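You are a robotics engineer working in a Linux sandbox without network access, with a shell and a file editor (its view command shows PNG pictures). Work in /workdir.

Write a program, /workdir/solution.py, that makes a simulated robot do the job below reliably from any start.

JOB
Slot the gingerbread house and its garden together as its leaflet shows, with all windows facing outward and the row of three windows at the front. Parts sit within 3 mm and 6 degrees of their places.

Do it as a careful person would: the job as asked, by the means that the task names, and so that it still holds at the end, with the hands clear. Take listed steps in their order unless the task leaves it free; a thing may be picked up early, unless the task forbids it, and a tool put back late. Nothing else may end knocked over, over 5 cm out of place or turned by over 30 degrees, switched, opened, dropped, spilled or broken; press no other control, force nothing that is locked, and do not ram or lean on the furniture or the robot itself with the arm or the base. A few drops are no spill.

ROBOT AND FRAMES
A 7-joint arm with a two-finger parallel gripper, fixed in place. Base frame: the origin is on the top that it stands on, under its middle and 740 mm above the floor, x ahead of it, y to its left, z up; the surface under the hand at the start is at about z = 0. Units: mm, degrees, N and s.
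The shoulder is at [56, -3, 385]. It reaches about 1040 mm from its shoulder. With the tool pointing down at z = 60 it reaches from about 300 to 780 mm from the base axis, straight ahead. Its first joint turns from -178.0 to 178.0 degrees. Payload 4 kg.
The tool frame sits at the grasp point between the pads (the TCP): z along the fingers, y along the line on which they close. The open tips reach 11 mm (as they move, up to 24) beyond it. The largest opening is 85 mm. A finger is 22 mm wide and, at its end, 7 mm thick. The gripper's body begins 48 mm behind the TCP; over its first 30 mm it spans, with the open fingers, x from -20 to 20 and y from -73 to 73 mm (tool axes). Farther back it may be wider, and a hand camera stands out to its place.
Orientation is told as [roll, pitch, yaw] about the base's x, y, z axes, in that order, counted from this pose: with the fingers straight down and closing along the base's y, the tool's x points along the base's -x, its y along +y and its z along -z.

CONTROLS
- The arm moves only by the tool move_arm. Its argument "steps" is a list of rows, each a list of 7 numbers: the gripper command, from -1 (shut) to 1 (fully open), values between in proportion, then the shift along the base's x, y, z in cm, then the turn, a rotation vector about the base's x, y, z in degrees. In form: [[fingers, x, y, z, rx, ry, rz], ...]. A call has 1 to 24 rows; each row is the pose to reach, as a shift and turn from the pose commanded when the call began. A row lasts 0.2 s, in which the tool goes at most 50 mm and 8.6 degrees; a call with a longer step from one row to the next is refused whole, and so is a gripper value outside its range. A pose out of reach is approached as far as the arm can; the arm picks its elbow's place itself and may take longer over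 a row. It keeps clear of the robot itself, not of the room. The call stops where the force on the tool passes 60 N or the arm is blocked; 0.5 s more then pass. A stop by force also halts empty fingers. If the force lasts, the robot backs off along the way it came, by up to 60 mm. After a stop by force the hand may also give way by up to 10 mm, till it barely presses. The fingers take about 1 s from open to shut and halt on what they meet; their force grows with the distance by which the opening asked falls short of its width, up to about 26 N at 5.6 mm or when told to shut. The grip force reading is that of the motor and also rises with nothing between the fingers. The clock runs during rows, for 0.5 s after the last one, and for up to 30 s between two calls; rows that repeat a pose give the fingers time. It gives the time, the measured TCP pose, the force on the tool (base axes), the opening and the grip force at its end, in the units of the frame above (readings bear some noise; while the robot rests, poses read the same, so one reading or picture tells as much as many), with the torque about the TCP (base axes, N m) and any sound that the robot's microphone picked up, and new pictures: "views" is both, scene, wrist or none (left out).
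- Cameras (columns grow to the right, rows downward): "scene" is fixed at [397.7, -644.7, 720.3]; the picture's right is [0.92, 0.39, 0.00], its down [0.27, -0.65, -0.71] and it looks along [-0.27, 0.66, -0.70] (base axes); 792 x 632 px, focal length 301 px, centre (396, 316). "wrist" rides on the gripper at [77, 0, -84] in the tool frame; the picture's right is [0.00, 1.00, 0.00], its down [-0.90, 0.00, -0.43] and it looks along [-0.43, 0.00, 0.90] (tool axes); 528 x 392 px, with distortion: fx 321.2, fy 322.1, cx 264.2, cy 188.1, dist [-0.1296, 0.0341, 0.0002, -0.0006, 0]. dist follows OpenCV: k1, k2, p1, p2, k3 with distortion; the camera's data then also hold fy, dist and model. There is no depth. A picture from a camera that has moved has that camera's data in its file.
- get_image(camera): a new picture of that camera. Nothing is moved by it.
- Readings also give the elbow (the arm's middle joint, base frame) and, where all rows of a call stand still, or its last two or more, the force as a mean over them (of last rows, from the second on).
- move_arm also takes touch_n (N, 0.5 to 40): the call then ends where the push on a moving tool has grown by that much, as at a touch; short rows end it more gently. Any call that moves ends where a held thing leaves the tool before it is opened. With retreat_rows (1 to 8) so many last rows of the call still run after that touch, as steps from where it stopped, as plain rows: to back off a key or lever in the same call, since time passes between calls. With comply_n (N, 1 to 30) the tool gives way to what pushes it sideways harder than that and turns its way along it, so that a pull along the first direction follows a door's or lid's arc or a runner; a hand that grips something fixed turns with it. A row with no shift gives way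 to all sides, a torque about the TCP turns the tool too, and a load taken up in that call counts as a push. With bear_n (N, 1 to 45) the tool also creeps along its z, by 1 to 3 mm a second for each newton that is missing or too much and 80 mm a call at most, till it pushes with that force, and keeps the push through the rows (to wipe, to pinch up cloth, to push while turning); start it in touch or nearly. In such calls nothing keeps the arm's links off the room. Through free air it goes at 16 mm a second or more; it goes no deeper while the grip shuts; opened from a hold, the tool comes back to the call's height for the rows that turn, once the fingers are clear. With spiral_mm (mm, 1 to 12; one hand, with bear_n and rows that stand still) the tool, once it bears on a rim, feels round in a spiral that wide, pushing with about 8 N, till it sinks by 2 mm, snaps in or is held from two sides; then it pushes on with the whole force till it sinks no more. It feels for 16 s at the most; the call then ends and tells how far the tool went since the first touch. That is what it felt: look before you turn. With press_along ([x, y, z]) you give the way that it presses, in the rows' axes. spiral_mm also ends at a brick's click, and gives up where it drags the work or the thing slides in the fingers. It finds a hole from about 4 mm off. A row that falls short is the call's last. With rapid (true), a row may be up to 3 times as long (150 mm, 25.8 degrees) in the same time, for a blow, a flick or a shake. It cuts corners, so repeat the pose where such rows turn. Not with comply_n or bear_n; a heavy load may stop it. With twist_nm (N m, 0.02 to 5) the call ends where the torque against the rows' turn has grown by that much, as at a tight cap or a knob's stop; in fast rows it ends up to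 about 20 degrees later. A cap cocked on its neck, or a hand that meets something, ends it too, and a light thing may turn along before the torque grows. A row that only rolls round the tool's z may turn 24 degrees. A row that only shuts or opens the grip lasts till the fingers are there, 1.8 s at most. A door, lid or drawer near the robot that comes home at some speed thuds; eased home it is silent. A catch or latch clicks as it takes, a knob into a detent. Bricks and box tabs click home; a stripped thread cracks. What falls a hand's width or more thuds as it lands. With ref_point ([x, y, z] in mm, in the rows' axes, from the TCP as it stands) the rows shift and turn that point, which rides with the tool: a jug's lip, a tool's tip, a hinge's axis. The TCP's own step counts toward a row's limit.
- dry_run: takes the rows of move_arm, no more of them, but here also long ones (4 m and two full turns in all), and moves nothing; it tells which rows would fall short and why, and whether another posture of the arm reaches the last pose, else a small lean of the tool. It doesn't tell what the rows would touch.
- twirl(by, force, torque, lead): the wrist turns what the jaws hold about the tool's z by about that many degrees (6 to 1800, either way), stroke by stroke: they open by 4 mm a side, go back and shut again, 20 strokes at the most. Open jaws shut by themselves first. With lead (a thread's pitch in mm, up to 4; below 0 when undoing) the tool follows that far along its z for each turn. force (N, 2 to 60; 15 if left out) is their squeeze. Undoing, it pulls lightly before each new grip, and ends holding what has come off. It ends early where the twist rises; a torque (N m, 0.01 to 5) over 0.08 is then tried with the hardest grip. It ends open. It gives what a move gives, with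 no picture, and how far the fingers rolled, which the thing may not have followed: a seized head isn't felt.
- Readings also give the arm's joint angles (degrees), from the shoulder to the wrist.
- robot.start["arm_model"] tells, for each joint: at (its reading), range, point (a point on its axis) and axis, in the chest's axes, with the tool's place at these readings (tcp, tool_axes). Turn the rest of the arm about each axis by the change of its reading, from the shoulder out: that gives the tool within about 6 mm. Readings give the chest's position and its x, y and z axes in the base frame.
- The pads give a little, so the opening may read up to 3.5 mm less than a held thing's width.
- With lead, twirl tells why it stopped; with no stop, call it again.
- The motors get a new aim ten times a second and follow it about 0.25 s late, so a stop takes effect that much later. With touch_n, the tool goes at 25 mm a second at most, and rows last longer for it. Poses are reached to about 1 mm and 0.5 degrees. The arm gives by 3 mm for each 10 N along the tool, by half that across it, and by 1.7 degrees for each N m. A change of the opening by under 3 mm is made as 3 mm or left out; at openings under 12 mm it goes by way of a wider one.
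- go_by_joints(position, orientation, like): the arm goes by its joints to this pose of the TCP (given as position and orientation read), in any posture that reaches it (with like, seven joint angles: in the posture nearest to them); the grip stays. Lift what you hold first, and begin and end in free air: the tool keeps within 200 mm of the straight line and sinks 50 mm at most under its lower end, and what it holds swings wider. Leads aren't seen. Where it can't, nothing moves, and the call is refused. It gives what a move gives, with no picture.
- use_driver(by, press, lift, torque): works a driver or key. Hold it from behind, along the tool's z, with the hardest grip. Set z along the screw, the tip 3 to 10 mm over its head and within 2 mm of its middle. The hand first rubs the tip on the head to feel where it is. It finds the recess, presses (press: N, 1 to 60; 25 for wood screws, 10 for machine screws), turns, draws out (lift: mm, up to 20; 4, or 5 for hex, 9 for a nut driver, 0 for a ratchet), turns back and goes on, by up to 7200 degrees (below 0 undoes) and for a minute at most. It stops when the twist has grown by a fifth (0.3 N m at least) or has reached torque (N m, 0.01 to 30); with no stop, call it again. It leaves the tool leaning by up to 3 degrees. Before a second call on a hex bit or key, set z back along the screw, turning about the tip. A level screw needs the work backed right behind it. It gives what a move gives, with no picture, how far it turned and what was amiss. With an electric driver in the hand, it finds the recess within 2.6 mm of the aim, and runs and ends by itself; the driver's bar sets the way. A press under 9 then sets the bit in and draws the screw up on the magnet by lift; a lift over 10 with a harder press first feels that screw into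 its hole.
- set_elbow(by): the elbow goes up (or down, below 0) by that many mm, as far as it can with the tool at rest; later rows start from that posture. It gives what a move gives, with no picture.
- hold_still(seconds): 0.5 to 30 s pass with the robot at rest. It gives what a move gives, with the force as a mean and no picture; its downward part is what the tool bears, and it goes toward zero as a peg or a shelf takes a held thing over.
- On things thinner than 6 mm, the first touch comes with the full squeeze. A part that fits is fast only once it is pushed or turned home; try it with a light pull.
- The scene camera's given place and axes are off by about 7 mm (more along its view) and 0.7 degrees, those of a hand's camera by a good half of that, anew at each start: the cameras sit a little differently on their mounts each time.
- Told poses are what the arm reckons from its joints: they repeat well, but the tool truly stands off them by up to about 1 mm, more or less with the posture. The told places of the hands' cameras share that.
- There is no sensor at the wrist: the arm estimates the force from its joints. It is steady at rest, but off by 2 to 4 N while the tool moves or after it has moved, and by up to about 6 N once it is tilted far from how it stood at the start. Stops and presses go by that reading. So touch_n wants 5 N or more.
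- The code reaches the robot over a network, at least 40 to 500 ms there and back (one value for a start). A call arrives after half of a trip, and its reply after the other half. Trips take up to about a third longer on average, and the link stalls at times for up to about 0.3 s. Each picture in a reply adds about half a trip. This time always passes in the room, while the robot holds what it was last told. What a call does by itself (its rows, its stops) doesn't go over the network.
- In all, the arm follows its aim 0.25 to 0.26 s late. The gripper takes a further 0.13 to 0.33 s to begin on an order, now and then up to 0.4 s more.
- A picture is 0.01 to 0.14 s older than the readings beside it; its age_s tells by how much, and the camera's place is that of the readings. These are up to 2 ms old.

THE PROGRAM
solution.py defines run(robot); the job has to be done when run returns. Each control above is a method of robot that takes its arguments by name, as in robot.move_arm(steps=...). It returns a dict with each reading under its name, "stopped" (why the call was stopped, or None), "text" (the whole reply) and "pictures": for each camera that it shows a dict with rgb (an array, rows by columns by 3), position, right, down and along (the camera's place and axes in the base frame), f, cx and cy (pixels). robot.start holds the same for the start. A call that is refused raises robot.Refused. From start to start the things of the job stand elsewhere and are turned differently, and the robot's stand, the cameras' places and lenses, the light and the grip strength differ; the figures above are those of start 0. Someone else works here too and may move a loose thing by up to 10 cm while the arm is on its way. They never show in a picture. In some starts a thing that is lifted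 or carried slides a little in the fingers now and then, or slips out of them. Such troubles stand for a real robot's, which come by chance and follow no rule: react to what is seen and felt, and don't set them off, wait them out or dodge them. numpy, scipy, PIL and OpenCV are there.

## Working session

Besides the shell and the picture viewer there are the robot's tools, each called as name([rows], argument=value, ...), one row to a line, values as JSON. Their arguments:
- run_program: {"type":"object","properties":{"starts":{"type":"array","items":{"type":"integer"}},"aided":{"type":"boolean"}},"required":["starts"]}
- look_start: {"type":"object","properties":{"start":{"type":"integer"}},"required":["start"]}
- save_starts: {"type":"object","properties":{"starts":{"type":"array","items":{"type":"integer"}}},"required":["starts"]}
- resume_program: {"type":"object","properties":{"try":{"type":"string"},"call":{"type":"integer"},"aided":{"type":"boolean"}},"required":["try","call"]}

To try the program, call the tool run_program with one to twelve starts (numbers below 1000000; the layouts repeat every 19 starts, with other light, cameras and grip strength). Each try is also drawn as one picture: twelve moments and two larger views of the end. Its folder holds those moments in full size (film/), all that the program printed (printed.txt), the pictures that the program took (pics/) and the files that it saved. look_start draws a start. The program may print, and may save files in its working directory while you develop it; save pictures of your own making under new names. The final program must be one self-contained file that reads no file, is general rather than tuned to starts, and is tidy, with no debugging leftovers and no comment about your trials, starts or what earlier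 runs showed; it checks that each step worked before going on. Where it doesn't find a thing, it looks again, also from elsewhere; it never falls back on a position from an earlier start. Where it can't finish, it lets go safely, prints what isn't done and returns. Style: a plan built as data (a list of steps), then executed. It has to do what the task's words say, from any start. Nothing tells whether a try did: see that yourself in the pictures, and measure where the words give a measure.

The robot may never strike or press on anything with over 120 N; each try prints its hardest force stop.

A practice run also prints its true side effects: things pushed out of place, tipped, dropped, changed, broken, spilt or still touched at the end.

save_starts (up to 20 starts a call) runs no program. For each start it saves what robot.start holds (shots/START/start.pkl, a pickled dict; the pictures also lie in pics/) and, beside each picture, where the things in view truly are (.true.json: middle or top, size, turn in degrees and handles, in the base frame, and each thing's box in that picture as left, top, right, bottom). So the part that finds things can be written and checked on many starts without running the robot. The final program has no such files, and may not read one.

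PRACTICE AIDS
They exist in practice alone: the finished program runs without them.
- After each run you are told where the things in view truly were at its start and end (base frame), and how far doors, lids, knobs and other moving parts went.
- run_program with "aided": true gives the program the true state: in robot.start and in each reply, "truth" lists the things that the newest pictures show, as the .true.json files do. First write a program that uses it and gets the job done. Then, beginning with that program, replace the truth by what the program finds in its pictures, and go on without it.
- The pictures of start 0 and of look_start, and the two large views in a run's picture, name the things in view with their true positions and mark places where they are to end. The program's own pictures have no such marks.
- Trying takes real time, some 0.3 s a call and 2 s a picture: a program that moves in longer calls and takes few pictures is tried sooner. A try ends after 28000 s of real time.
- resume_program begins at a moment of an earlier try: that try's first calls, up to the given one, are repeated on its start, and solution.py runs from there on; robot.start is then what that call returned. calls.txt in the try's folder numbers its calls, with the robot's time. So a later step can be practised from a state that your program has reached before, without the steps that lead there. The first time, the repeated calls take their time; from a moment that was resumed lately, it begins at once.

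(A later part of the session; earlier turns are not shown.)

```bash
cd /workdir; cat src/c_vision* src/c_search* src/e_arm*
```

```text
# ---------------------------------------------------------------- vision

def colour_maps(rgb):
    """For each colour, how well each pixel agrees with it (0 to 1)."""
    hue, saturation, value = cv2.cvtColor(cv2.GaussianBlur(rgb.astype('f4') / 255, (0, 0), .6), cv2.COLOR_RGB2HSV).transpose(2, 0, 1)
    maps = []
    for hues, saturations, values in COLOURS.values():
        off = abs((hue - np.mean(hues) + 180) % 360 - 180) - (hues[1] - hues[0]) / 2
        error = (np.maximum(off, 0) / (3 + .6 / (saturation * value + .02))) ** 2
        error += ((saturation - np.clip(saturation, *saturations)) / .07) ** 2
        error += ((value - np.clip(value, *values)) / .07) ** 2
        maps.append(np.exp(-error / 2))
    return np.round(255 * np.array(maps)).astype('u1')


class View:
    """A picture from the hand's camera, with the tool's pose and the fingers as they were."""

    def __init__(self, reply, mount):
        picture = reply['pictures']['wrist']
        self.rgb = np.ascontiguousarray(picture['rgb'][..., :3], 'u1')
        self.size = np.array(self.rgb.shape[1::-1])
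        self.lens = np.array([[picture['f'], 0, picture['cx']], [0, picture['fy'], picture['cy']], [0, 0, 1]], float)
        self.distortion = np.array(picture['dist'], float)
        self.tool = tool_pose(reply)
        self.camera = self.tool @ mount
        self.maps = colour_maps(self.rgb)
        self.free = self._free_of_fingers(reply['width'])

    def _free_of_fingers(self, width):
        free = np.zeros(self.rgb.shape[:2], 'u1')
        free[4:-4, 4:-4] = 1
        for box in hand_boxes(width)[:8]:
            corners = apply(self.tool, list(product(*box.reshape(3, 2))))
            pairs = np.linspace(corners[:, None], corners[None], 4).reshape(-1, 3)
            cv2.fillConvexPoly(free, cv2.convexHull(np.round(self.project(pairs)).astype('i4')), 0)
        return free > 0

    def project(self, points):
        local = (points - self.camera[:3, 3]) @ self.camera[:3, :3]
        flat = local[..., :2] / np.maximum(local[..., 2:], 1e-3)
        square = np.minimum((flat ** 2).sum(-1, keepdims=True), 2)
        k1, k2, p1, p2, k3 = self.distortion
        flat = flat * (1 + square * (k1 + square * (k2 + square * k3)) + 2 * np.clip(flat, -2, 2) @ [[p2], [p1]])
        return (flat + square * [p2, p1]) * np.diag(self.lens)[:2] + self.lens[:2, 2]

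    def rays(self, pixels):
        flat = cv2.undistortPoints(np.array(pixels, float).reshape(-1, 1, 2), self.lens, self.distortion)[:, 0]
        return unit(np.c_[flat, np.ones(len(flat))]) @ self.camera[:3, :3].T

    def cell(self, pixels):
        columns_rows = np.clip(np.round(pixels), 0, self.size - 1).astype(int)
        return columns_rows[..., 1], columns_rows[..., 0]

    def shows(self, pixels):
        return self.free[self.cell(pixels)]

    def agreement(self, colour, pixels):
        return self.maps[(colour, *self.cell(pixels))] / np.float32(255)

    def trace(self, rays, scene):
        """What the rays would meet among the (shape, pose) pairs: distance, which pair, colour and normal."""
        eye, count = self.camera[:3, 3], len(rays)
        distance, which, colour, normal = np.full(count, np.inf), np.full(count, -1), np.full(count, UNKNOWN), 0 * rays
        for i, (shape, pose) in enumerate(scene):
            near = np.flatnonzero(norm(np.cross(rays, apply(pose, shape.middle) - eye)) < shape.radius)
            if len(near):
                reach, face = shape.trace(apply(inv(pose), eye), rays[near] @ pose[:3, :3])
                first = reach < distance[near]
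                near, face = near[first], face[first]
                distance[near], which[near], colour[near] = reach[first], i, shape.colour[face]
                normal[near] = shape.normal[face] @ pose[:3, :3].T
        return distance, which, colour, normal


@dataclass
class Fit:
    pose: np.ndarray
    edges: float = 0            # share of the edges due in the pictures that are there
    colours: float = 0          # share of the surface that has its colour
    count: int = 0              # edge points due in the pictures
    spread: np.ndarray = None   # covariance of the pose, in the thing's own axes

    @property
    def quality(self):
        return self.edges ** 1.5 * self.colours ** .5 * min(1, self.count / 16)


def due_edges(view, shape, pose, others):
    """Edge points that the picture should show.

    Gives their index, pixel and direction across; for both sides the colour and slope; and which way is outward.
    """
    eye = view.camera[:3, 3]
    facing = ((apply(inv(pose), eye) - shape.origin) * shape.normal).sum(1)[shape.beside] > 0
    normals, colours = shape.normal[shape.beside] @ pose[:3, :3].T, shape.colour[shape.beside]
    marked = (normals.prod(1).sum(1) < .82) | (colours[:, 0] != colours[:, 1]) | (shape.beside[:, 0] == shape.beside[:, 1])
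    points = apply(pose, shape.point)
    pixels = view.project(points)
    along = view.project(apply(pose, shape.point + shape.step)) - pixels
    index = np.flatnonzero(facing.any(1) & (marked | ~facing.all(1)) & (shape.rank < norm(along) / 3) & view.shows(pixels))
    index = index[np.argsort(shape.rank[index] / norm(along[index]))[:700]]
    if not len(index):
        return None
    pixels, across = pixels[index], unit(along[index]) @ [[0, -1], [1, 0]]
    sides = pixels + 1.3 * np.array([across, -across])
    rays = np.r_[unit(points[index] - eye), view.rays(sides)]
    distance, which, colour, normal = [a.reshape(3, len(index), *a.shape[1:]) for a in view.trace(rays, [(shape, pose)] + others)]
    colour, normal = np.where(colour[1:] == PIPING, UNKNOWN, colour[1:]), normal[1:]
    own = (colour == colours[index].T) & ((normal * normals[index].swapaxes(0, 1)).sum(2) > .9)
    crease = facing[index].all(1) & (shape.beside[index, 0] != shape.beside[index, 1])
    plain = np.where(crease, own.all(0), ((colour == colours[index].T) & facing[index].T).any(0))
    contrast = (colour[0] != colour[1]) | (normal.prod(0).sum(1) < .82)
    keep = plain & contrast & (distance[0] > norm(points[index] - eye) - .4) & view.shows(sides).all(0)
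    outward = (which[2] == 0) * 1. - (which[1] == 0)
    return (index[keep], pixels[keep], across[keep], colour[:, keep], normal[:, keep, 2], outward[keep]) if keep.any() else None


def find_edges(view, pixels, across, colour, upward, span):
    """The best few steps in the picture across each edge point: their offsets and how well they fit."""
    offsets = np.arange(-span - 2, span + 2.1, .5)
    line = pixels[:, None] + offsets[:, None] * across[:, None]
    lanes = [(line + k * (across @ [[0, 1], [-1, 0]])[:, None]).astype('f4') for k in (-.8, .8)]
    profile = np.mean([cv2.remap(view.rgb, lane, None, cv2.INTER_CUBIC, borderMode=cv2.BORDER_REPLICATE) for lane in lanes], 0)
    gradient = gaussian_filter1d(profile, 1.4, axis=1, order=1, mode='nearest') * 2
    strength = norm(gradient)
    before, here, after = strength[:, 3:-5], strength[:, 4:-4], strength[:, 5:-3]
    line, weight = line[:, 4:-4], here ** 2 / (here ** 2 + 8 ** 2) * (here > before) * (here >= after)
    for side, sign in ((0, 1), (1, -1)):
        known = (colour[side] != UNKNOWN)[:, None]
        expected = np.minimum(colour[side], colour[1 - side]) if not known.all() else colour[side]
        expected = np.where(known, colour[side][:, None], expected[:, None])
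        agreement = np.max([view.agreement(expected, line + sign * k * across[:, None]) for k in (1.5, 3)], 0)
        weight *= np.where(known, .06 + .94 * agreement, 1 - .6 * agreement)
    brighter = gradient[:, 4:-4].sum(2) * np.where(colour[0] == colour[1], np.round(upward[0] - upward[1]), 0)[:, None]
    weight *= np.where(brighter < 0, .15, 1) * (.4 + .6 * here / (here.max(1, keepdims=True) + 1e-6)) * view.shows(line)
    peak = offsets[4:-4] + .25 * np.clip((before - after) / np.minimum(before - 2 * here + after, -1e-6), -1, 1)
    best = np.argsort(-weight, 1)[:, :3]
    return np.take_along_axis(peak, best, 1), np.take_along_axis(weight, best, 1)


def colour_share(views, shape, pose, others):
    """How well the pictures show the shape's colours. A small patch of colour counts for more than its size."""
    points, colour = apply(pose, shape.spot[:600]), shape.colour[shape.spot_face[:600]]
    area, agreed = np.zeros((2, UNKNOWN))
    for view in views:
        sight, pixels = points - view.camera[:3, 3], view.project(points)
        distance, _, _, normal = view.trace(unit(sight), [(shape, pose)] + others)
        weight = view.shows(pixels) * (abs(distance - norm(sight)) < .1) * (normal * unit(sight)).sum(1) ** 2
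        area += np.bincount(colour, weight, UNKNOWN)
        agreed += np.bincount(colour, weight * view.agreement(colour, pixels), UNKNOWN)
    boost = (area + .15 * area.sum() + 1) ** -.5
    return float(agreed @ boost / (area @ boost + 1e-6))


def trim_contrast(view, shape, pose):
    """How many times brighter the picture is where the shape's front has its raised trim than beside it."""
    spots = shape.spot[shape.normal[shape.spot_face, 1] < -.9]
    green = view.rgb[view.cell(view.project(apply(pose, spots)))][:, 1]
    trim = spots[:, 1] < np.percentile(spots[:, 1], 80) - .2
    return np.median(green[trim]) / (np.median(green[~trim]) + 1)


def fit(views, shape, start, spread, others=(), spans=(8, 3), prior=None, riders=()):
    """Move a shape till its edges lie on those in the pictures.

    spread is how far it may be from the prior pose (or the start): six deviations or a covariance, in its own axes.
    Wide spans (pixels) heed the outline alone. A seventh unknown lets blur widen or narrow it a little.
    riders are (shape, pose) pairs that move with it as one body.
    """
    others, pose = list(others), start
    prior = start if prior is None else prior
    stiffness = np.eye(7) / .25 ** 2
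    stiffness[:6, :6] = np.linalg.inv(covariance(spread))
    for span in spans:
        found, bodies = [], [(shape, pose)] + [(rider, pose @ inv(start) @ place) for rider, place in riders]
        for view, (body, place) in product(views, bodies):
            due = due_edges(view, body, place, others + [other for other in bodies if other[1] is not place])
            if due:
                index, pixels, across, colour, upward, outward = due
                points = apply(inv(pose) @ place, body.point[index])
                slopes = [((view.project(apply(pose @ motion(d), points)) - pixels) * across).sum(1) * 100 for d in np.eye(6) / 100]
                scale = view.lens[0, 0] / norm(apply(pose, points) - view.camera[:3, 3])
                shared = np.bincount(body.edge[index])[body.edge[index]] / 2 + .5
                variance = .2 ** 2 + shared * (.1 ** 2 + (.08 * scale) ** 2)
                found.append((np.column_stack(slopes + [outward]), variance, (.3 + (colour[0] != colour[1])) / shared ** .5,
                              *find_edges(view, pixels, across, colour, upward, span)))
        if not found:
            return Fit(start)
        slopes, variance, worth, offsets, weights = [np.concatenate(column) for column in zip(*found)]
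        weights *= (slopes[:, 6:] != 0) | (span < 10)
        pull, step = stiffness @ np.r_[six_of(inv(pose) @ prior), 0], np.zeros(7)
        for width in np.geomspace(span / 2, .5, 14):
            miss = offsets - (slopes @ step)[:, None]
            belief = weights / (1 + (miss / width) ** 2 / 3) ** 3
            belief /= belief.sum(1, keepdims=True) + .06
            information = slopes.T @ (slopes * (belief.sum(1) / variance)[:, None]) + stiffness
            step = np.linalg.solve(information, slopes.T @ ((belief * offsets).sum(1) / variance) + pull)
        pose = pose @ motion(step[:6])
    there = np.minimum(1, 3 * (weights * (abs(offsets - (slopes @ step)[:, None]) < 1.2)).max(1))
    return Fit(pose, float(np.average(there, weights=worth)), colour_share(views, shape, pose, others),
               len(there), np.linalg.inv(information)[:6, :6])


def hunt(views, shape, pose, spread, others, tries=16):
    """The best of many fits that begin here and there within the spread."""
    steps = np.random.default_rng(0).normal(size=(tries, 6)) * np.linspace(0, 1.2, tries)[:, None]
    return max((fit(views, shape, pose @ motion(np.linalg.cholesky(covariance(spread)) @ step), spread, others, (10, 4, 2), pose)
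                for step in steps), key=lambda found: found.quality)


# ---------------------------------------------------------------- finding things

def spin(points, yaws):
    """Points turned about the vertical, for many turns at once."""
    cos, sin = np.cos(np.radians(yaws)), np.sin(np.radians(yaws))
    x, y, z = np.moveaxis(points, -1, 0)
    return np.stack(np.broadcast_arrays(cos * x - sin * y, sin * x + cos * y, z), -1)


def place_of(pose):
    return np.r_[pose[:2, 3], heading(pose[:3, 0])]


class Finder:
    """Looks for a shape that rests in a given way, by its colours. A place is x, y and yaw.

    For each way of looking at the shape it keeps some points on it and some just outside its outline.
    """

    SIGHTS = np.concatenate([spin(np.array([np.sin(lean), 0, np.cos(lean)]), np.linspace(0, 360, count, endpoint=False))
                             for lean, count in ((0, 1), (.35, 6), (.7, 12), (1.05, 12))])
    INSIDE, OUTSIDE = 40, 24

    def __init__(self, shape, rest, floor=0, on_table=True):
        self.shape, self.rest, self.on_table = shape, rest, on_table
        self.random = np.random.default_rng(0)
        rim = self.random.permutation(len(shape.point))[:700]
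        around = shape.point[rim] + ((5 if on_table else 2.5) + shape.radius / 80) * unit(shape.normal[shape.beside[rim]].sum(1))
        points = np.r_[shape.spot[:500], around]
        colours = shape.colour[np.r_[shape.spot_face[:500], shape.beside[rim, 0]]]
        outside, above = np.arange(len(points)) >= len(points) - len(rim), apply(rest, points)[:, 2] > floor
        chosen = []
        for sight in self.SIGHTS @ rest[:3, :3]:
            distance = shape.trace(points + 500 * sight, np.tile(-sight, (len(points), 1)))[0]
            seen = np.flatnonzero(~outside & above & (abs(distance - 500) < .1))
            chance = np.bincount(colours[seen])[colours[seen]] ** -.4 * (shape.normal[shape.spot_face[seen]] @ sight) ** 2
            chosen.append(np.r_[self.random.choice(seen, self.INSIDE, p=chance / chance.sum()),
                                np.resize(np.flatnonzero(outside & above & (distance == np.inf)), self.OUTSIDE)])
        self.points, self.colour = apply(rest, points)[np.array(chosen)].astype('f4'), colours[np.array(chosen)]
        self.middle = apply(rest, shape.middle)

    def likeness(self, views, places):
        """How well the pictures suit each place: the shape's own colours within its outline, others around it."""
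        origins, inside = at_height(places[:, :2], 0), np.arange(self.INSIDE + self.OUTSIDE) < self.INSIDE
        groups = np.c_[inside, ~inside].astype('f4')
        agreed, counted = np.zeros((2, len(places), 2))
        for view in views:
            near = np.flatnonzero((abs(view.project(origins + self.middle[2] * Z) / view.size - .5) < .55).all(1))
            sight = ((spin(view.camera[:3, 3] - origins[near], -places[near, 2]) - self.middle) @ self.SIGHTS.T).argmax(1)
            pixels = view.project(spin(self.points[sight], places[near, 2:]) + origins[near, None])
            shown, agreement = view.shows(pixels), abs(~inside - view.agreement(self.colour[sight], pixels))
            if self.on_table:
                table = view.agreement(COLOUR_INDEX['table'], pixels[:, ~inside])
                at_edge = np.clip(3 * table.mean(1, keepdims=True), .25, .8)    # the floor may show beside it
                agreement[:, ~inside] = np.maximum(table, at_edge * agreement[:, ~inside])
            agreed[near] += (agreement * shown) @ groups
            counted[near] += shown @ groups
        return (((agreed + 1.5) / (counted + 6)) ** (.6, .9 if self.on_table else .35)).prod(1)

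    def guesses(self, view, allowed):
        """Likely places from one picture, found by putting points of the shape on pixels of their colour."""
        points, colours = self.points[:, :self.INSIDE].reshape(-1, 3), self.colour[:, :self.INSIDE].ravel()
        places, eye = [np.zeros((0, 3))], view.camera[:3, 3]
        to_table = cv2.distanceTransform((view.maps[COLOUR_INDEX['table']] < 128).astype('u1'), cv2.DIST_L2, 3)
        usable = view.free & ((to_table < self.shape.radius * view.lens[0, 0] / eye[2]) | (not self.on_table))
        for colour in np.unique(colours):
            mask = (view.maps[colour] > 127) & usable
            if mask.any():
                _, blobs, stats, _ = cv2.connectedComponentsWithStats(mask.astype('u1'))
                chance = (stats[blobs[mask], cv2.CC_STAT_AREA] + 10.) ** -.6
                count = int(min(8 * chance.sum() + 1, 2500))
                rays = view.rays(self.random.choice(np.argwhere(mask)[:, ::-1], count, p=chance / chance.sum()))
                yaws = self.random.uniform(-180, 180, count)
                anchors = spin(self.random.choice(points[colours == colour], count), yaws)
                spots = eye + rays * (anchors[:, 2:] - eye[2]) / np.minimum(rays[:, 2:], -.05) - anchors
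                places.append(np.c_[spots[:, :2], yaws])
        places = np.concatenate(places)
        return self.sift([view], places[allowed(places[:, :2])], 20)

    def sift(self, views, places, count):
        """The best of these places, no two of them alike."""
        places, best = places[np.argsort(-self.likeness(views, places))], []
        while len(places) and len(best) < count:
            best.append(places[0])
            apart, turned = norm(places[:, :2] - places[0, :2]), abs((places[:, 2] - places[0, 2] + 180) % 360 - 180)
            places = places[(apart > 8 + self.shape.radius / 4) | ((turned > 40) & (not self.shape.round))]
        return np.reshape(best, (-1, 3))

    def best(self, views, places, keep, roam=1.):
        """The likeliest poses at or around these places."""
        size = roam * np.array([2 + self.shape.radius / 15] * 2 + [12])
        for count, scale in ((48, 1), (36, .7), (26, .5), (18, .3), (16, .2), (14, .1)):
            places = self.sift(views, places, count)
            places = np.concatenate([places] + [places + self.random.normal(size=places.shape) * size * scale for _ in range(14)])
        return [shift(x, y, 0) @ turn(yaw * Z) @ self.rest for x, y, yaw in self.sift(views, places, keep)]


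# ---------------------------------------------------------------- the arm

FULL_OPENING = 85.2
MAST = np.array([-65, 120])     # it stands on the robot's foot


class Trouble(Exception):
    """Something didn't go as planned."""


class Missing(Trouble):
    """A thing can't be found anywhere."""

    def __init__(self, kind):
        super().__init__(f"a {kind.replace('_', ' ')} is nowhere to be seen")


class Linkage:
    """The arm with its elbow held up. A posture is: swing, lean, bend, twist, wrist and roll."""

    LOW = np.array([-165, -60, 14, -130, 10, -168])
    HIGH = np.array([118, 110, 143, 130, 112, 168])

    def __init__(self, start):
        model = start['arm_model']
        points = np.array(list(model['point']) + [model['tcp']]) @ np.array(start['chest axes']) + start['chest position']
        self.shoulder = np.r_[points[0, :2], points[1, 2]]
        self.upper, self.fore, self.hand = norm(points[[3, 5, 7]] - points[[1, 3, 5]])

    def posture(self, tool):
        wrist = apply(tool, -self.hand * Z) - self.shoulder
        cosine = (wrist @ wrist - self.upper ** 2 - self.fore ** 2) / (2 * self.upper * self.fore)
        bend = np.arccos(np.clip(cosine, -1, 1))
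        lean = angle(wrist, Z) - heading((self.upper + self.fore * np.cos(bend), self.fore * np.sin(bend)))
        forearm = turn(heading(wrist) * Z) @ turn((lean + np.degrees(bend)) * Y)
        rest = forearm[:3, :3].T @ tool[:3, :3]
        return np.array([heading(wrist), lean, np.degrees(bend), heading(rest[:, 2]), angle(rest[:, 2], Z),
                         heading(rest[2] * [1, -1, 0])])

    def elbow(self, posture):
        """The elbow's pose, with z along the forearm."""
        swing, lean, bend = posture[:3]
        return shift(self.shoulder) @ turn(swing * Z) @ turn(lean * Y) @ shift(self.upper * Z) @ turn(bend * Y)

    def tool(self, posture):
        twist, wrist, roll = posture[3:]
        return (self.elbow(posture) @ shift(self.fore * Z) @ turn(twist * Z) @ turn(wrist * Y) @ turn((roll + 180) * Z)
                @ shift(self.hand * Z))

    def strain(self, tool):
        """What speaks against a pose: joints near their ends, or the arm near the mast."""
        posture = self.posture(tool)
        to_mast = norm(apply(tool, [0 * Z, -self.hand * Z])[:, :2] - MAST).min()
        margin = np.r_[np.minimum(posture - self.LOW, self.HIGH - posture), to_mast - 215]
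        if margin.min() < 0:
            return np.inf
        return (np.maximum(1 - margin / (25, 10, 12, 70, 15, 10, 60), 0) ** 2).sum() * 4 + abs(posture[5]) / 200

    def nearest(self, tool):
        """The pose itself, or one near it if it is out of reach."""
        return self.tool(np.clip(self.posture(tool), self.LOW, self.HIGH))

    def sweep(self, a, b, pace):
        """Poses from a to b along which every joint turns evenly, by so many degrees at the most."""
        first, last = self.posture(a), self.posture(b)
        count = int((abs(last - first) / (1, 1, 1, 2, 2, 3)).max() / pace) + 1
        return [self.tool(posture) for posture in np.linspace(first, last, count + 1)[1:-1]] + [b]


class Arm:
    """Moves the tool by poses, and keeps the last reply."""

    def __init__(self, robot):
        self.robot, self.reply = robot, robot.start
        self.linkage = Linkage(robot.start)
        self.aim, self.opening = self.pose, FULL_OPENING

    @property
    def pose(self):
        return tool_pose(self.reply)

    def follow(self, poses, speed=1., hold=0, opening=None, look=False, **options):
        """Go through the poses in straight lines. Returns whether nothing stopped the arm."""
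        self.opening = self.opening if opening is None else min(opening, FULL_OPENING)
        rows = [self.aim]
        for pose in poses:
            start, way = rows[-1], six_of(inv(rows[-1]) @ pose)
            count = int(max(norm(way[:3]) / 45, norm(way[3:]) / 8) / speed) + 1
            rows += [blend(start, pose, k / count) for k in range(1, count + 1)]
        rows = rows[1:] + rows[-1:] * hold
        for first in range(0, len(rows), 20):
            batch = rows[first:first + 20]
            steps = [[2 * self.opening / FULL_OPENING - 1, *(row - self.aim)[:3, 3] / 10, *six_of(row @ inv(self.aim))[3:]]
                     for row in batch]
            if look and first + 20 >= len(rows):
                options['views'] = 'wrist'
            self.reply = self.robot.move_arm(steps=np.array(steps).tolist(), **options)
            if not self._arrived(batch[-1]):
                return False
        return True

    def swing(self, goal):
        """Go by the joints, which keeps the elbow up. Returns whether nothing stopped the arm."""
        for pose in self.linkage.sweep(self.aim, goal, 45):
            swing, lean, bend, twist, wrist, roll = self.linkage.posture(pose)
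            orientation = Rotation.from_matrix((pose @ inv(TOOL_DOWN))[:3, :3]).as_euler('xyz', degrees=True)
            try:
                self.reply = self.robot.go_by_joints(position=pose[:3, 3].tolist(), orientation=orientation.tolist(),
                                                     like=[swing, lean, 0, bend, -twist, wrist, -roll])
                arrived = self._arrived(pose)
            except self.robot.Refused:
                arrived = self.follow(self.linkage.sweep(self.aim, pose, 3), speed=.7)
            if not arrived:
                return False
        return True

    def rise(self):
        self.follow([shift(65 * Z) @ self.aim], speed=.3)

    def grips(self, least):
        """Whether the grip force is above this. Near it the noise of one reading is too great, so more are taken."""
        forces = [self.reply['grasp_force']]
        while len(forces) < 5 and abs(np.mean(forces) - least) < .8 / len(forces) ** .5:
            self.follow([], hold=1)
            forces.append(self.reply['grasp_force'])
        return np.mean(forces) > least

    def _arrived(self, pose):
        arrived = not self.reply['stopped'] and norm((self.pose - pose)[:3, 3]) < 6
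        self.aim = pose if arrived else self.pose
        return arrived
```

```bash
cd /workdir; cat src/f_room* src/g_scout*
```

```text
# ---------------------------------------------------------------- the room

@dataclass(eq=False)
class Thing:
    kind: str
    pose: np.ndarray
    holder: object = None       # the rack, strip or base that it stands in
    lost: bool = False

    @property
    def shape(self):
        return SHAPES[self.kind]

    @property
    def middle(self):
        return apply(self.pose, self.shape.middle)


class Room:
    """The things as last seen, and what room they leave the arm."""

    TALLEST = 290

    def __init__(self, linkage):
        self.linkage, self.things = linkage, []
        self.floor = self.TALLEST       # nothing unknown reaches above this

    def all(self, kind):
        return [thing for thing in self.things if thing.kind == kind]

    def riders(self, holder):
        return [thing for thing in self.things if thing.holder is holder]

    def scene(self, *without):
        return [(thing.shape, thing.pose) for thing in self.things if thing not in without]

    def move(self, thing, pose):
        """Note a thing's new pose; what stands in it goes along."""
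        for rider in self.riders(thing):
            rider.pose = pose @ inv(thing.pose) @ rider.pose
        thing.pose = pose

    def vacant(self, spots, *without):
        """Which of these spots on the table no known thing covers."""
        free = np.ones(len(spots), bool)
        for shape, pose in self.scene(*without):
            local = apply(inv(pose), at_height(spots, 0))[:, :2]
            free &= norm(local - np.clip(local, shape.low[:2], shape.high[:2])) > 3
        return free

    def blocks(self, points):
        """Whether a known thing lies across the line through these points."""
        return any(shape.trace(apply(inv(pose), points[0]), (points[-1:] - points[0]) @ pose[:3, :3])[0][0] < 1
                   for shape, pose in self.scene())

    def gaps(self, tools, opening, reach, part=None, grasp=None):
        """For each piece of the arm, and the part if it is held so, the least gap at these poses; reach at the most."""
        cloud = np.concatenate([np.zeros((0, 3))] + [apply(pose, shape.cloud) for shape, pose in self.scene(part)])
        forearm = np.array([(-60, 60, -60, 60, 0, self.linkage.fore)])
        gaps = []
        for tool in tools:
            pieces = [(tool, hand_boxes(opening)), (self.linkage.elbow(self.linkage.posture(tool)), forearm)]
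            if grasp is not None:
                pieces.append((tool @ inv(grasp), np.c_[part.shape.low, part.shape.high].reshape(1, 6)))
            gaps.append(np.concatenate([self._gaps(cloud, pose, boxes, reach) for pose, boxes in pieces]))
        return np.min(gaps, 0)

    def _gaps(self, cloud, pose, boxes, reach):
        low, high = boxes[:, ::2], boxes[:, 1::2]
        middle, half = apply(pose, (low + high) / 2), (high - low) / 2 @ abs(pose[:3, :3]).T
        near = cloud[cloud[:, 2] > (middle - half)[:, 2].min() - reach]
        near = apply(inv(pose), near)
        near = near[((near > low.min(0) - reach) & (near < high.max(0) + reach)).all(1), None]
        gaps = norm(np.maximum(np.maximum(low - near, near - high), 0)).min(0, initial=reach)
        return np.minimum(gaps, (middle - half)[:, 2] - self.floor)

    def way_over(self, start, goal, opening, part=None, grasp=None):
        """Poses above the start and the goal between which the arm can swing freely."""
        for height in np.arange(min(start[2, 3], goal[2, 3]), 700, 30):
            ends = [self.linkage.nearest(shift(0, 0, max(0, height - pose[2, 3])) @ pose) for pose in (start, goal)]
            if all(self.gaps([tool], opening, 25, part, grasp).min() >= 25 for tool in ends + self.linkage.sweep(*ends, 2.5)):
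                return ends
        raise Trouble('there is no free way for the arm')


@dataclass
class Route:
    """The way by which the tool comes down to a part or its seat."""
    room: Room
    part: Thing
    grasp: np.ndarray
    opening: float
    tools: list     # from above to the end

    @cached_property
    def strain(self):
        return max(self.room.linkage.strain(tool) for tool in (self.tools[0], self.tools[-1]))

    @cached_property
    def crowding(self):
        above = [shift(height * Z) @ self.tools[0] for height in (30, 60, 100, 150)]
        gaps = self.room.gaps(self.tools + above, self.opening, 12, self.part)
        return np.inf if gaps.min() < .7 else (1 - gaps / 12) ** 2 @ np.linspace(2, 8, len(gaps))


@dataclass
class Handling:
    """How to bring a part to its seat."""
    cost: float
    part: Thing = None
    hold: Hold = None
    turned: np.ndarray = None   # the turn that leaves the part looking the same and suits its seat
    grasp: np.ndarray = None    # the tool's pose on the part so turned


def plan_handling(room, part, place, seat, approach=((0, 0, 40),)):
    """The best way to hold a part both at the place where it stands and at its seat."""
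    kind, options = KINDS[part.kind], []
    turns = [turn(yaw * Z) for yaw in np.arange(kind.likeness) * 360 / kind.likeness]
    sides = (1, -1) if kind.likeness < 3 else (1,)
    for hold, side, tilt in [(hold, *way) for hold in kind.holds for way in product(sides, hold.tilts)]:
        grasp, opening = hold.grasp(side, tilt), hold.opening
        picks = [Route(room, part, turned @ grasp, opening, [place @ shift(h * Z) @ turned @ grasp for h in (hold.hover, 30, 0)])
                 for turned in turns]
        drops = [Route(room, part, turned @ grasp, opening, [seat @ shift(h) @ turned @ grasp for h in approach + (0 * Z,)])
                 for turned in turns]
        awkward = (tilt / (22 if tilt > 0 else 16)) ** 2 + kind.holds.index(hold)
        options += [(awkward + pick.strain + drop.strain, hold, pick, drop) for pick, drop in product(picks, drops)]
    best = Handling(np.inf)
    for cost, hold, pick, drop in sorted(options, key=lambda option: option[0]):
        if cost < best.cost and cost + pick.crowding < best.cost and cost + pick.crowding + drop.crowding < best.cost:
            best = Handling(cost + pick.crowding + drop.crowding, part, hold, pick.grasp @ inv(drop.grasp), drop.grasp)
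    return best


# ---------------------------------------------------------------- looking round

def camera_pose(target, distance, bearing, dip):
    """A camera that looks at a point, along this bearing and so far below the level."""
    return shift(target) @ turn(bearing * Z) @ turn(dip * Y) @ frame((0, 0, 0), Y, X) @ shift(-distance * Z)


LEANING = 3.5       # a thing that is tilted by more than this leans on something


def rest_of(kind):
    return shift(RACK_FLOOR * Z) if KINDS[kind].holder else np.eye(4)


def upright(kind, pose):
    """The nearest pose in which a thing of this kind stands as it should."""
    x, y, yaw = place_of(pose)
    return shift(x, y, 0) @ turn(yaw * Z) @ rest_of(kind)


@cache
def finder_for(kind):
    return Finder(SHAPES[kind], rest_of(kind), RACK_TOP * bool(KINDS[kind].holder), not KINDS[kind].holder)


def slots_in(holder_kind, pose):
    return np.array([place_of(pose @ slot) for slot in SLOTS[holder_kind]])


class Scout:
    """Carries the hand's camera about, and keeps the room up to date."""

    def __init__(self, robot):
        self.arm = Arm(robot)
        self.room = Room(self.arm.linkage)
        self.mount = told_mount(robot.start)
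        self.base = self.held = self.hold = self.grasp = None

    def move(self, poses, **options):
        if not (self.arm.follow(poses, **options) or self.arm.follow(poses, **options)):
            raise Trouble(f"the arm didn't get there ({self.arm.reply['stopped']})")

    def travel(self, goal):
        """Go up, swing over and come down to a pose. An arm that is stopped backs off and tries again."""
        arm = self.arm
        for _ in range(3):
            first, last = self.room.way_over(arm.aim, goal, arm.opening, self.held, self.grasp)
            if arm.follow([first], speed=.7) and arm.swing(last) and arm.follow([goal], speed=.7, hold=1, look=True):
                return
            self.check_grip()
            away = 50 * unit(arm.aim[:2, 3] - MAST) * (arm.aim[2, 3] > Room.TALLEST)
            arm.follow([shift(*away, 40) @ arm.aim], speed=.3)
        raise Trouble("the arm doesn't get through")

    def check_grip(self):
        """Feel whether the part is still in the fingers."""
        part = self.held
        if part and not self.arm.grips(.5):
            part.pose, part.lost = upright(part.kind, self.arm.pose @ inv(self.grasp)), True
            self.let_go()
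            self.arm.rise()
            raise Trouble('it has slipped out of the fingers')

    def let_go(self):
        self.arm.follow([], hold=4, opening=self.hold.opening)
        self.held = self.grasp = None

    def view(self):
        if 'wrist' not in self.arm.reply.get('pictures', ()):
            self.arm.follow([], hold=1, look=True)
        return View(self.arm.reply, self.mount)

    def look_at(self, target, distance, bearings=range(0, 360, 90), dip=65):
        """Take a picture of a point, along one of these bearings as nearly as the arm and the room allow."""
        linkage, options = self.arm.linkage, []
        now = linkage.posture(self.arm.aim)
        for bearing, aside, steeper, farther in product(bearings, range(-60, 61, 20), (0, -10, 10, 20), (0, 50, 100)):
            camera = camera_pose(target, distance + farther, bearing + aside, dip + steeper)
            cost = (aside / 25) ** 2 + (steeper / 8) ** 2 + (farther / 40) ** 2 + linkage.strain(camera @ inv(self.mount))
            options.append((cost + abs(linkage.posture(camera @ inv(self.mount)) - now).max() / 100, camera))
        for cost, camera in sorted(options, key=lambda option: option[0]):
            tool = camera @ inv(self.mount)
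            sight = np.linspace(camera[:3, 3], target, 12)[:-3]
            if (cost < np.inf and tool[2, 3] > 150 and not self.room.blocks(sight)
                    and self.room.gaps([tool], self.arm.opening, 30, self.held, self.grasp).min() >= 30):
                with suppress(Trouble):
                    self.travel(tool)
                break
        return self.view()

    def look_down(self, azimuth, radius):
        return self.look_at(apply(turn(azimuth * Z), radius * X), 490, [azimuth + 180], 90)

    def survey(self):
        """Find the base, learn how the camera sits on the hand, and find everything else."""
        self.move([shift(max(0, Room.TALLEST + 80 - self.arm.aim[2, 3]) * Z) @ self.arm.aim], opening=0, hold=2)
        self.find_base()
        views = self.look_round()
        self.calibrate(views)
        for _ in range(2):
            found = self.search('leaflet', views)
            if found and found[0].quality > .3:
                self.room.things.append(Thing('leaflet', found[0].pose))
        self.room.floor = 0
        wanted = ['rack', 'strip'] + [step.kind for step in PLAN]
        for kind in sorted(wanted, key=lambda kind: -SHAPES[kind].radius - 1000 * (kind in SLOTS)):
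            pose = self.identify(kind, views)
            if pose is None:
                views += self.look_round(18)
                pose = self.identify(kind, views)
            if pose is None:
                raise Missing(kind)
            self.room.things.append(Thing(kind, pose, self.holder_of(kind)))

    def find_base(self):
        first = heading(self.arm.aim[:3, 3])
        for radius, aside in product((430, 650), (40, 0, -40, 80, -80, 120, -120)):
            found = self.search('base', [self.look_down(min(first + aside, 90), radius)])
            if found and found[0].quality > .3:
                middle = found[0].pose[:3, 3]
                found = self.search('base', [self.look_down(heading(middle), norm(middle))])
                if found and found[0].quality > .5 and found[0].count > 250:
                    self.base = Thing('base', found[0].pose)
                    self.room.things.append(self.base)
                    return
        raise Missing('base')

    def look_round(self, aside=0):
        """Pictures of the table around the base: from above, and at a slant from all sides."""
        azimuth, front = heading(self.base.pose[:3, 3]) + aside, heading(self.base.pose[:3, 1]) + aside
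        views = [self.look_down(turned, 420) for turned in np.linspace(min(azimuth + 60, 92), azimuth - 80, 5)]
        views += [self.look_down(turned, 690) for turned in np.linspace(azimuth - 50, min(azimuth + 54, 108), 5)]
        views += [self.look_at(apply(self.base.pose, (x, 90, 90)), 480, [front + turned], 52)
                  for x, turned in ((220, 0), (-330, 0), (-380, 45))]
        return views + [self.look_at(self.base.middle, 490, [azimuth + turned], dip)
                        for turned, dip in ((130, 56), (80, 90), (30, 58), (-30, 90), (-90, 56))]

    def calibrate(self, views):
        """Correct the camera's place on the hand, so that all pictures show the base in one place on the table."""
        for spans in ((20, 10, 4), (4, 2)):
            fits = [fit([view], self.base.shape, self.base.pose, (9, 9, 9, 2, 2, 2), spans=spans) for view in views]
            sightings = [(view.tool, inv(view.camera) @ found.pose,
                          inv(np.linalg.cholesky(found.spread + np.diag((.3, .3, .3, .1, .1, .06)) ** 2)))
                         for view, found in zip(views, fits) if found.quality > .5 and found.count > 200]

            def misses(change):
                base, mount = self.base.pose @ motion(change[6:]), self.mount @ motion(change[:6])
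                return np.concatenate([weight @ six_of(inv(base) @ tool @ mount @ seen) for tool, seen, weight in sightings]
                                      + [change[:6] / (6, 6, 6, 1, 1, 1), base[2, [0, 1, 3]] / (.003, .003, .7)])

            change = least_squares(misses, np.zeros(12), loss='soft_l1', f_scale=2).x
            self.mount, self.base.pose = self.mount @ motion(change[:6]), upright('base', self.base.pose @ motion(change[6:]))
            for view in views:
                view.camera = view.tool @ self.mount

    def holder_of(self, kind):
        return next(iter(self.room.all(KINDS[kind].holder)), None)

    def settle(self, kind, pose, views, *without, doubt=8, prior=None):
        """Fit a thing that stands about there to the pictures that show it best."""
        shape, points = SHAPES[kind], apply(pose, SHAPES[kind].spot[:40])
        views = sorted(views, key=lambda view: -view.shows(view.project(points)).mean() / norm(view.camera[:3, 3] - points[0]))
        leans = angle(pose[:3, 2], Z) > LEANING
        sway = (.35, 3 if leans else .4, .2) if KINDS[kind].holds else (1, .3, .3)
        return fit(views[:4], shape, pose if leans else upright(kind, pose), (doubt, doubt, *sway, max(doubt, 2)),
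                   self.room.scene(*without), (6, 3, 2) if shape.radius < 150 else (20, 10, 4, 3), prior)

    def search(self, kind, views, *without):
        """Fits for a thing of this kind that isn't known yet, the likeliest first."""
        finder, holder = finder_for(kind), self.holder_of(kind)

        def allowed(spots):
            return self.room.vacant(spots, holder, *without) & (norm(spots) < 1000)

        if holder:
            places = slots_in(holder.kind, holder.pose)
            poses = finder.best(views, places[allowed(places[:, :2])], 6, .2)
        else:
            poses = finder.best(views, np.concatenate([finder.guesses(view, allowed) for view in views]), 12 if KINDS[kind].holds else 4)
        if kind in ('base', 'rack'):
            poses = [pose @ turn(yaw * Z) @ shift(aside * Y) for pose in poses[:2] for yaw in (0, 90, 180, 270)
                     for aside in ((0, -18, 18) if kind == 'rack' else (0,))]
        fits = [self.settle(kind, pose, views, *without) for pose in poses]
        contents = [name for name in KINDS if KINDS[name].holder == kind]

        def promise(found):
            filled = [finder_for(name).likeness(views, slots_in(kind, found.pose)).max() for name in contents]
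            return (found.quality + .1) * finder.likeness(views, place_of(found.pose)[None])[0] * np.mean(filled or 1) ** 3

        return sorted((found for found in fits if allowed(found.pose[None, :2, 3])[0]), key=promise, reverse=True)

    def identify(self, kind, views, *without):
        """The pose of a thing of this kind, or None. What isn't plain from the pictures gets a closer look."""
        doubtful = []
        for found in self.search(kind, views, *without):
            if found.quality > (.2 if kind == 'rack' else .58):
                return found.pose
            if found.quality > .2 and len(doubtful) < 4:
                view = self.look_at(apply(found.pose, SHAPES[kind].middle), 280 + SHAPES[kind].radius)
                doubtful.append(self.settle(kind, found.pose, [view], *without))
                if doubtful[-1].quality > .55:
                    break
        found = max(doubtful, key=lambda found: found.quality, default=Fit(None))
        return found.pose if found.quality > .42 else None

    def track(self, thing, view, doubt=8, prior=None):
        """Bring a thing's pose up to date from a picture. Returns whether it is where it was."""
        if thing.holder is self.base:
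            found = fit([view], thing.shape, thing.pose, (.7, 1, .7, 1, .5, 1), self.room.scene(thing), (6, 3, 2), prior)
        else:
            found = self.settle(thing.kind, thing.pose, [view], thing, doubt=doubt, prior=prior)
            if found.quality < .5 and KINDS[thing.kind].holder == 'rack' and prior is None:
                leaning = [self.settle(thing.kind, upright(thing.kind, thing.pose) @ shift(.7 * Z) @ turn(lean * X), [view], thing)
                           for lean in (-9, 9)]
                found = max(found, *leaning, key=lambda other: other.quality + .2 * (other is found))
            if KINDS[thing.kind].squarish and prior is None:
                turned = self.settle(thing.kind, found.pose @ turn(90 * Z), [view], thing)
                found = max(found, turned, key=lambda other: other.quality)
        if found.quality > .4:
            self.room.move(thing, found.pose)
        return found.quality > .4

    def relocate(self, thing, views):
        """Search the pictures for a thing that has been moved. Returns whether it was found."""
        pose = self.identify(thing.kind, views, thing, *self.room.riders(thing))
        if pose is not None:
            self.room.move(thing, pose)
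            thing.lost = False
        return pose is not None

    def find_again(self, thing):
        """Look for a thing that isn't where it was: first nearby, then all over the table."""
        views, first = [], heading(thing.middle) + 180
        thing.holder, thing.lost = self.holder_of(thing.kind), True
        for turned in (0, 100, 200):
            views.append(self.look_at(thing.middle, 350 + thing.shape.radius, [first + turned], 75))
            if self.relocate(thing, views):
                return
        for aside in (0, 18):
            views += self.look_round(aside)
            if thing.holder:
                self.relocate(thing.holder, views)
            if self.relocate(thing, views):
                return
        raise Missing(thing.kind)
```

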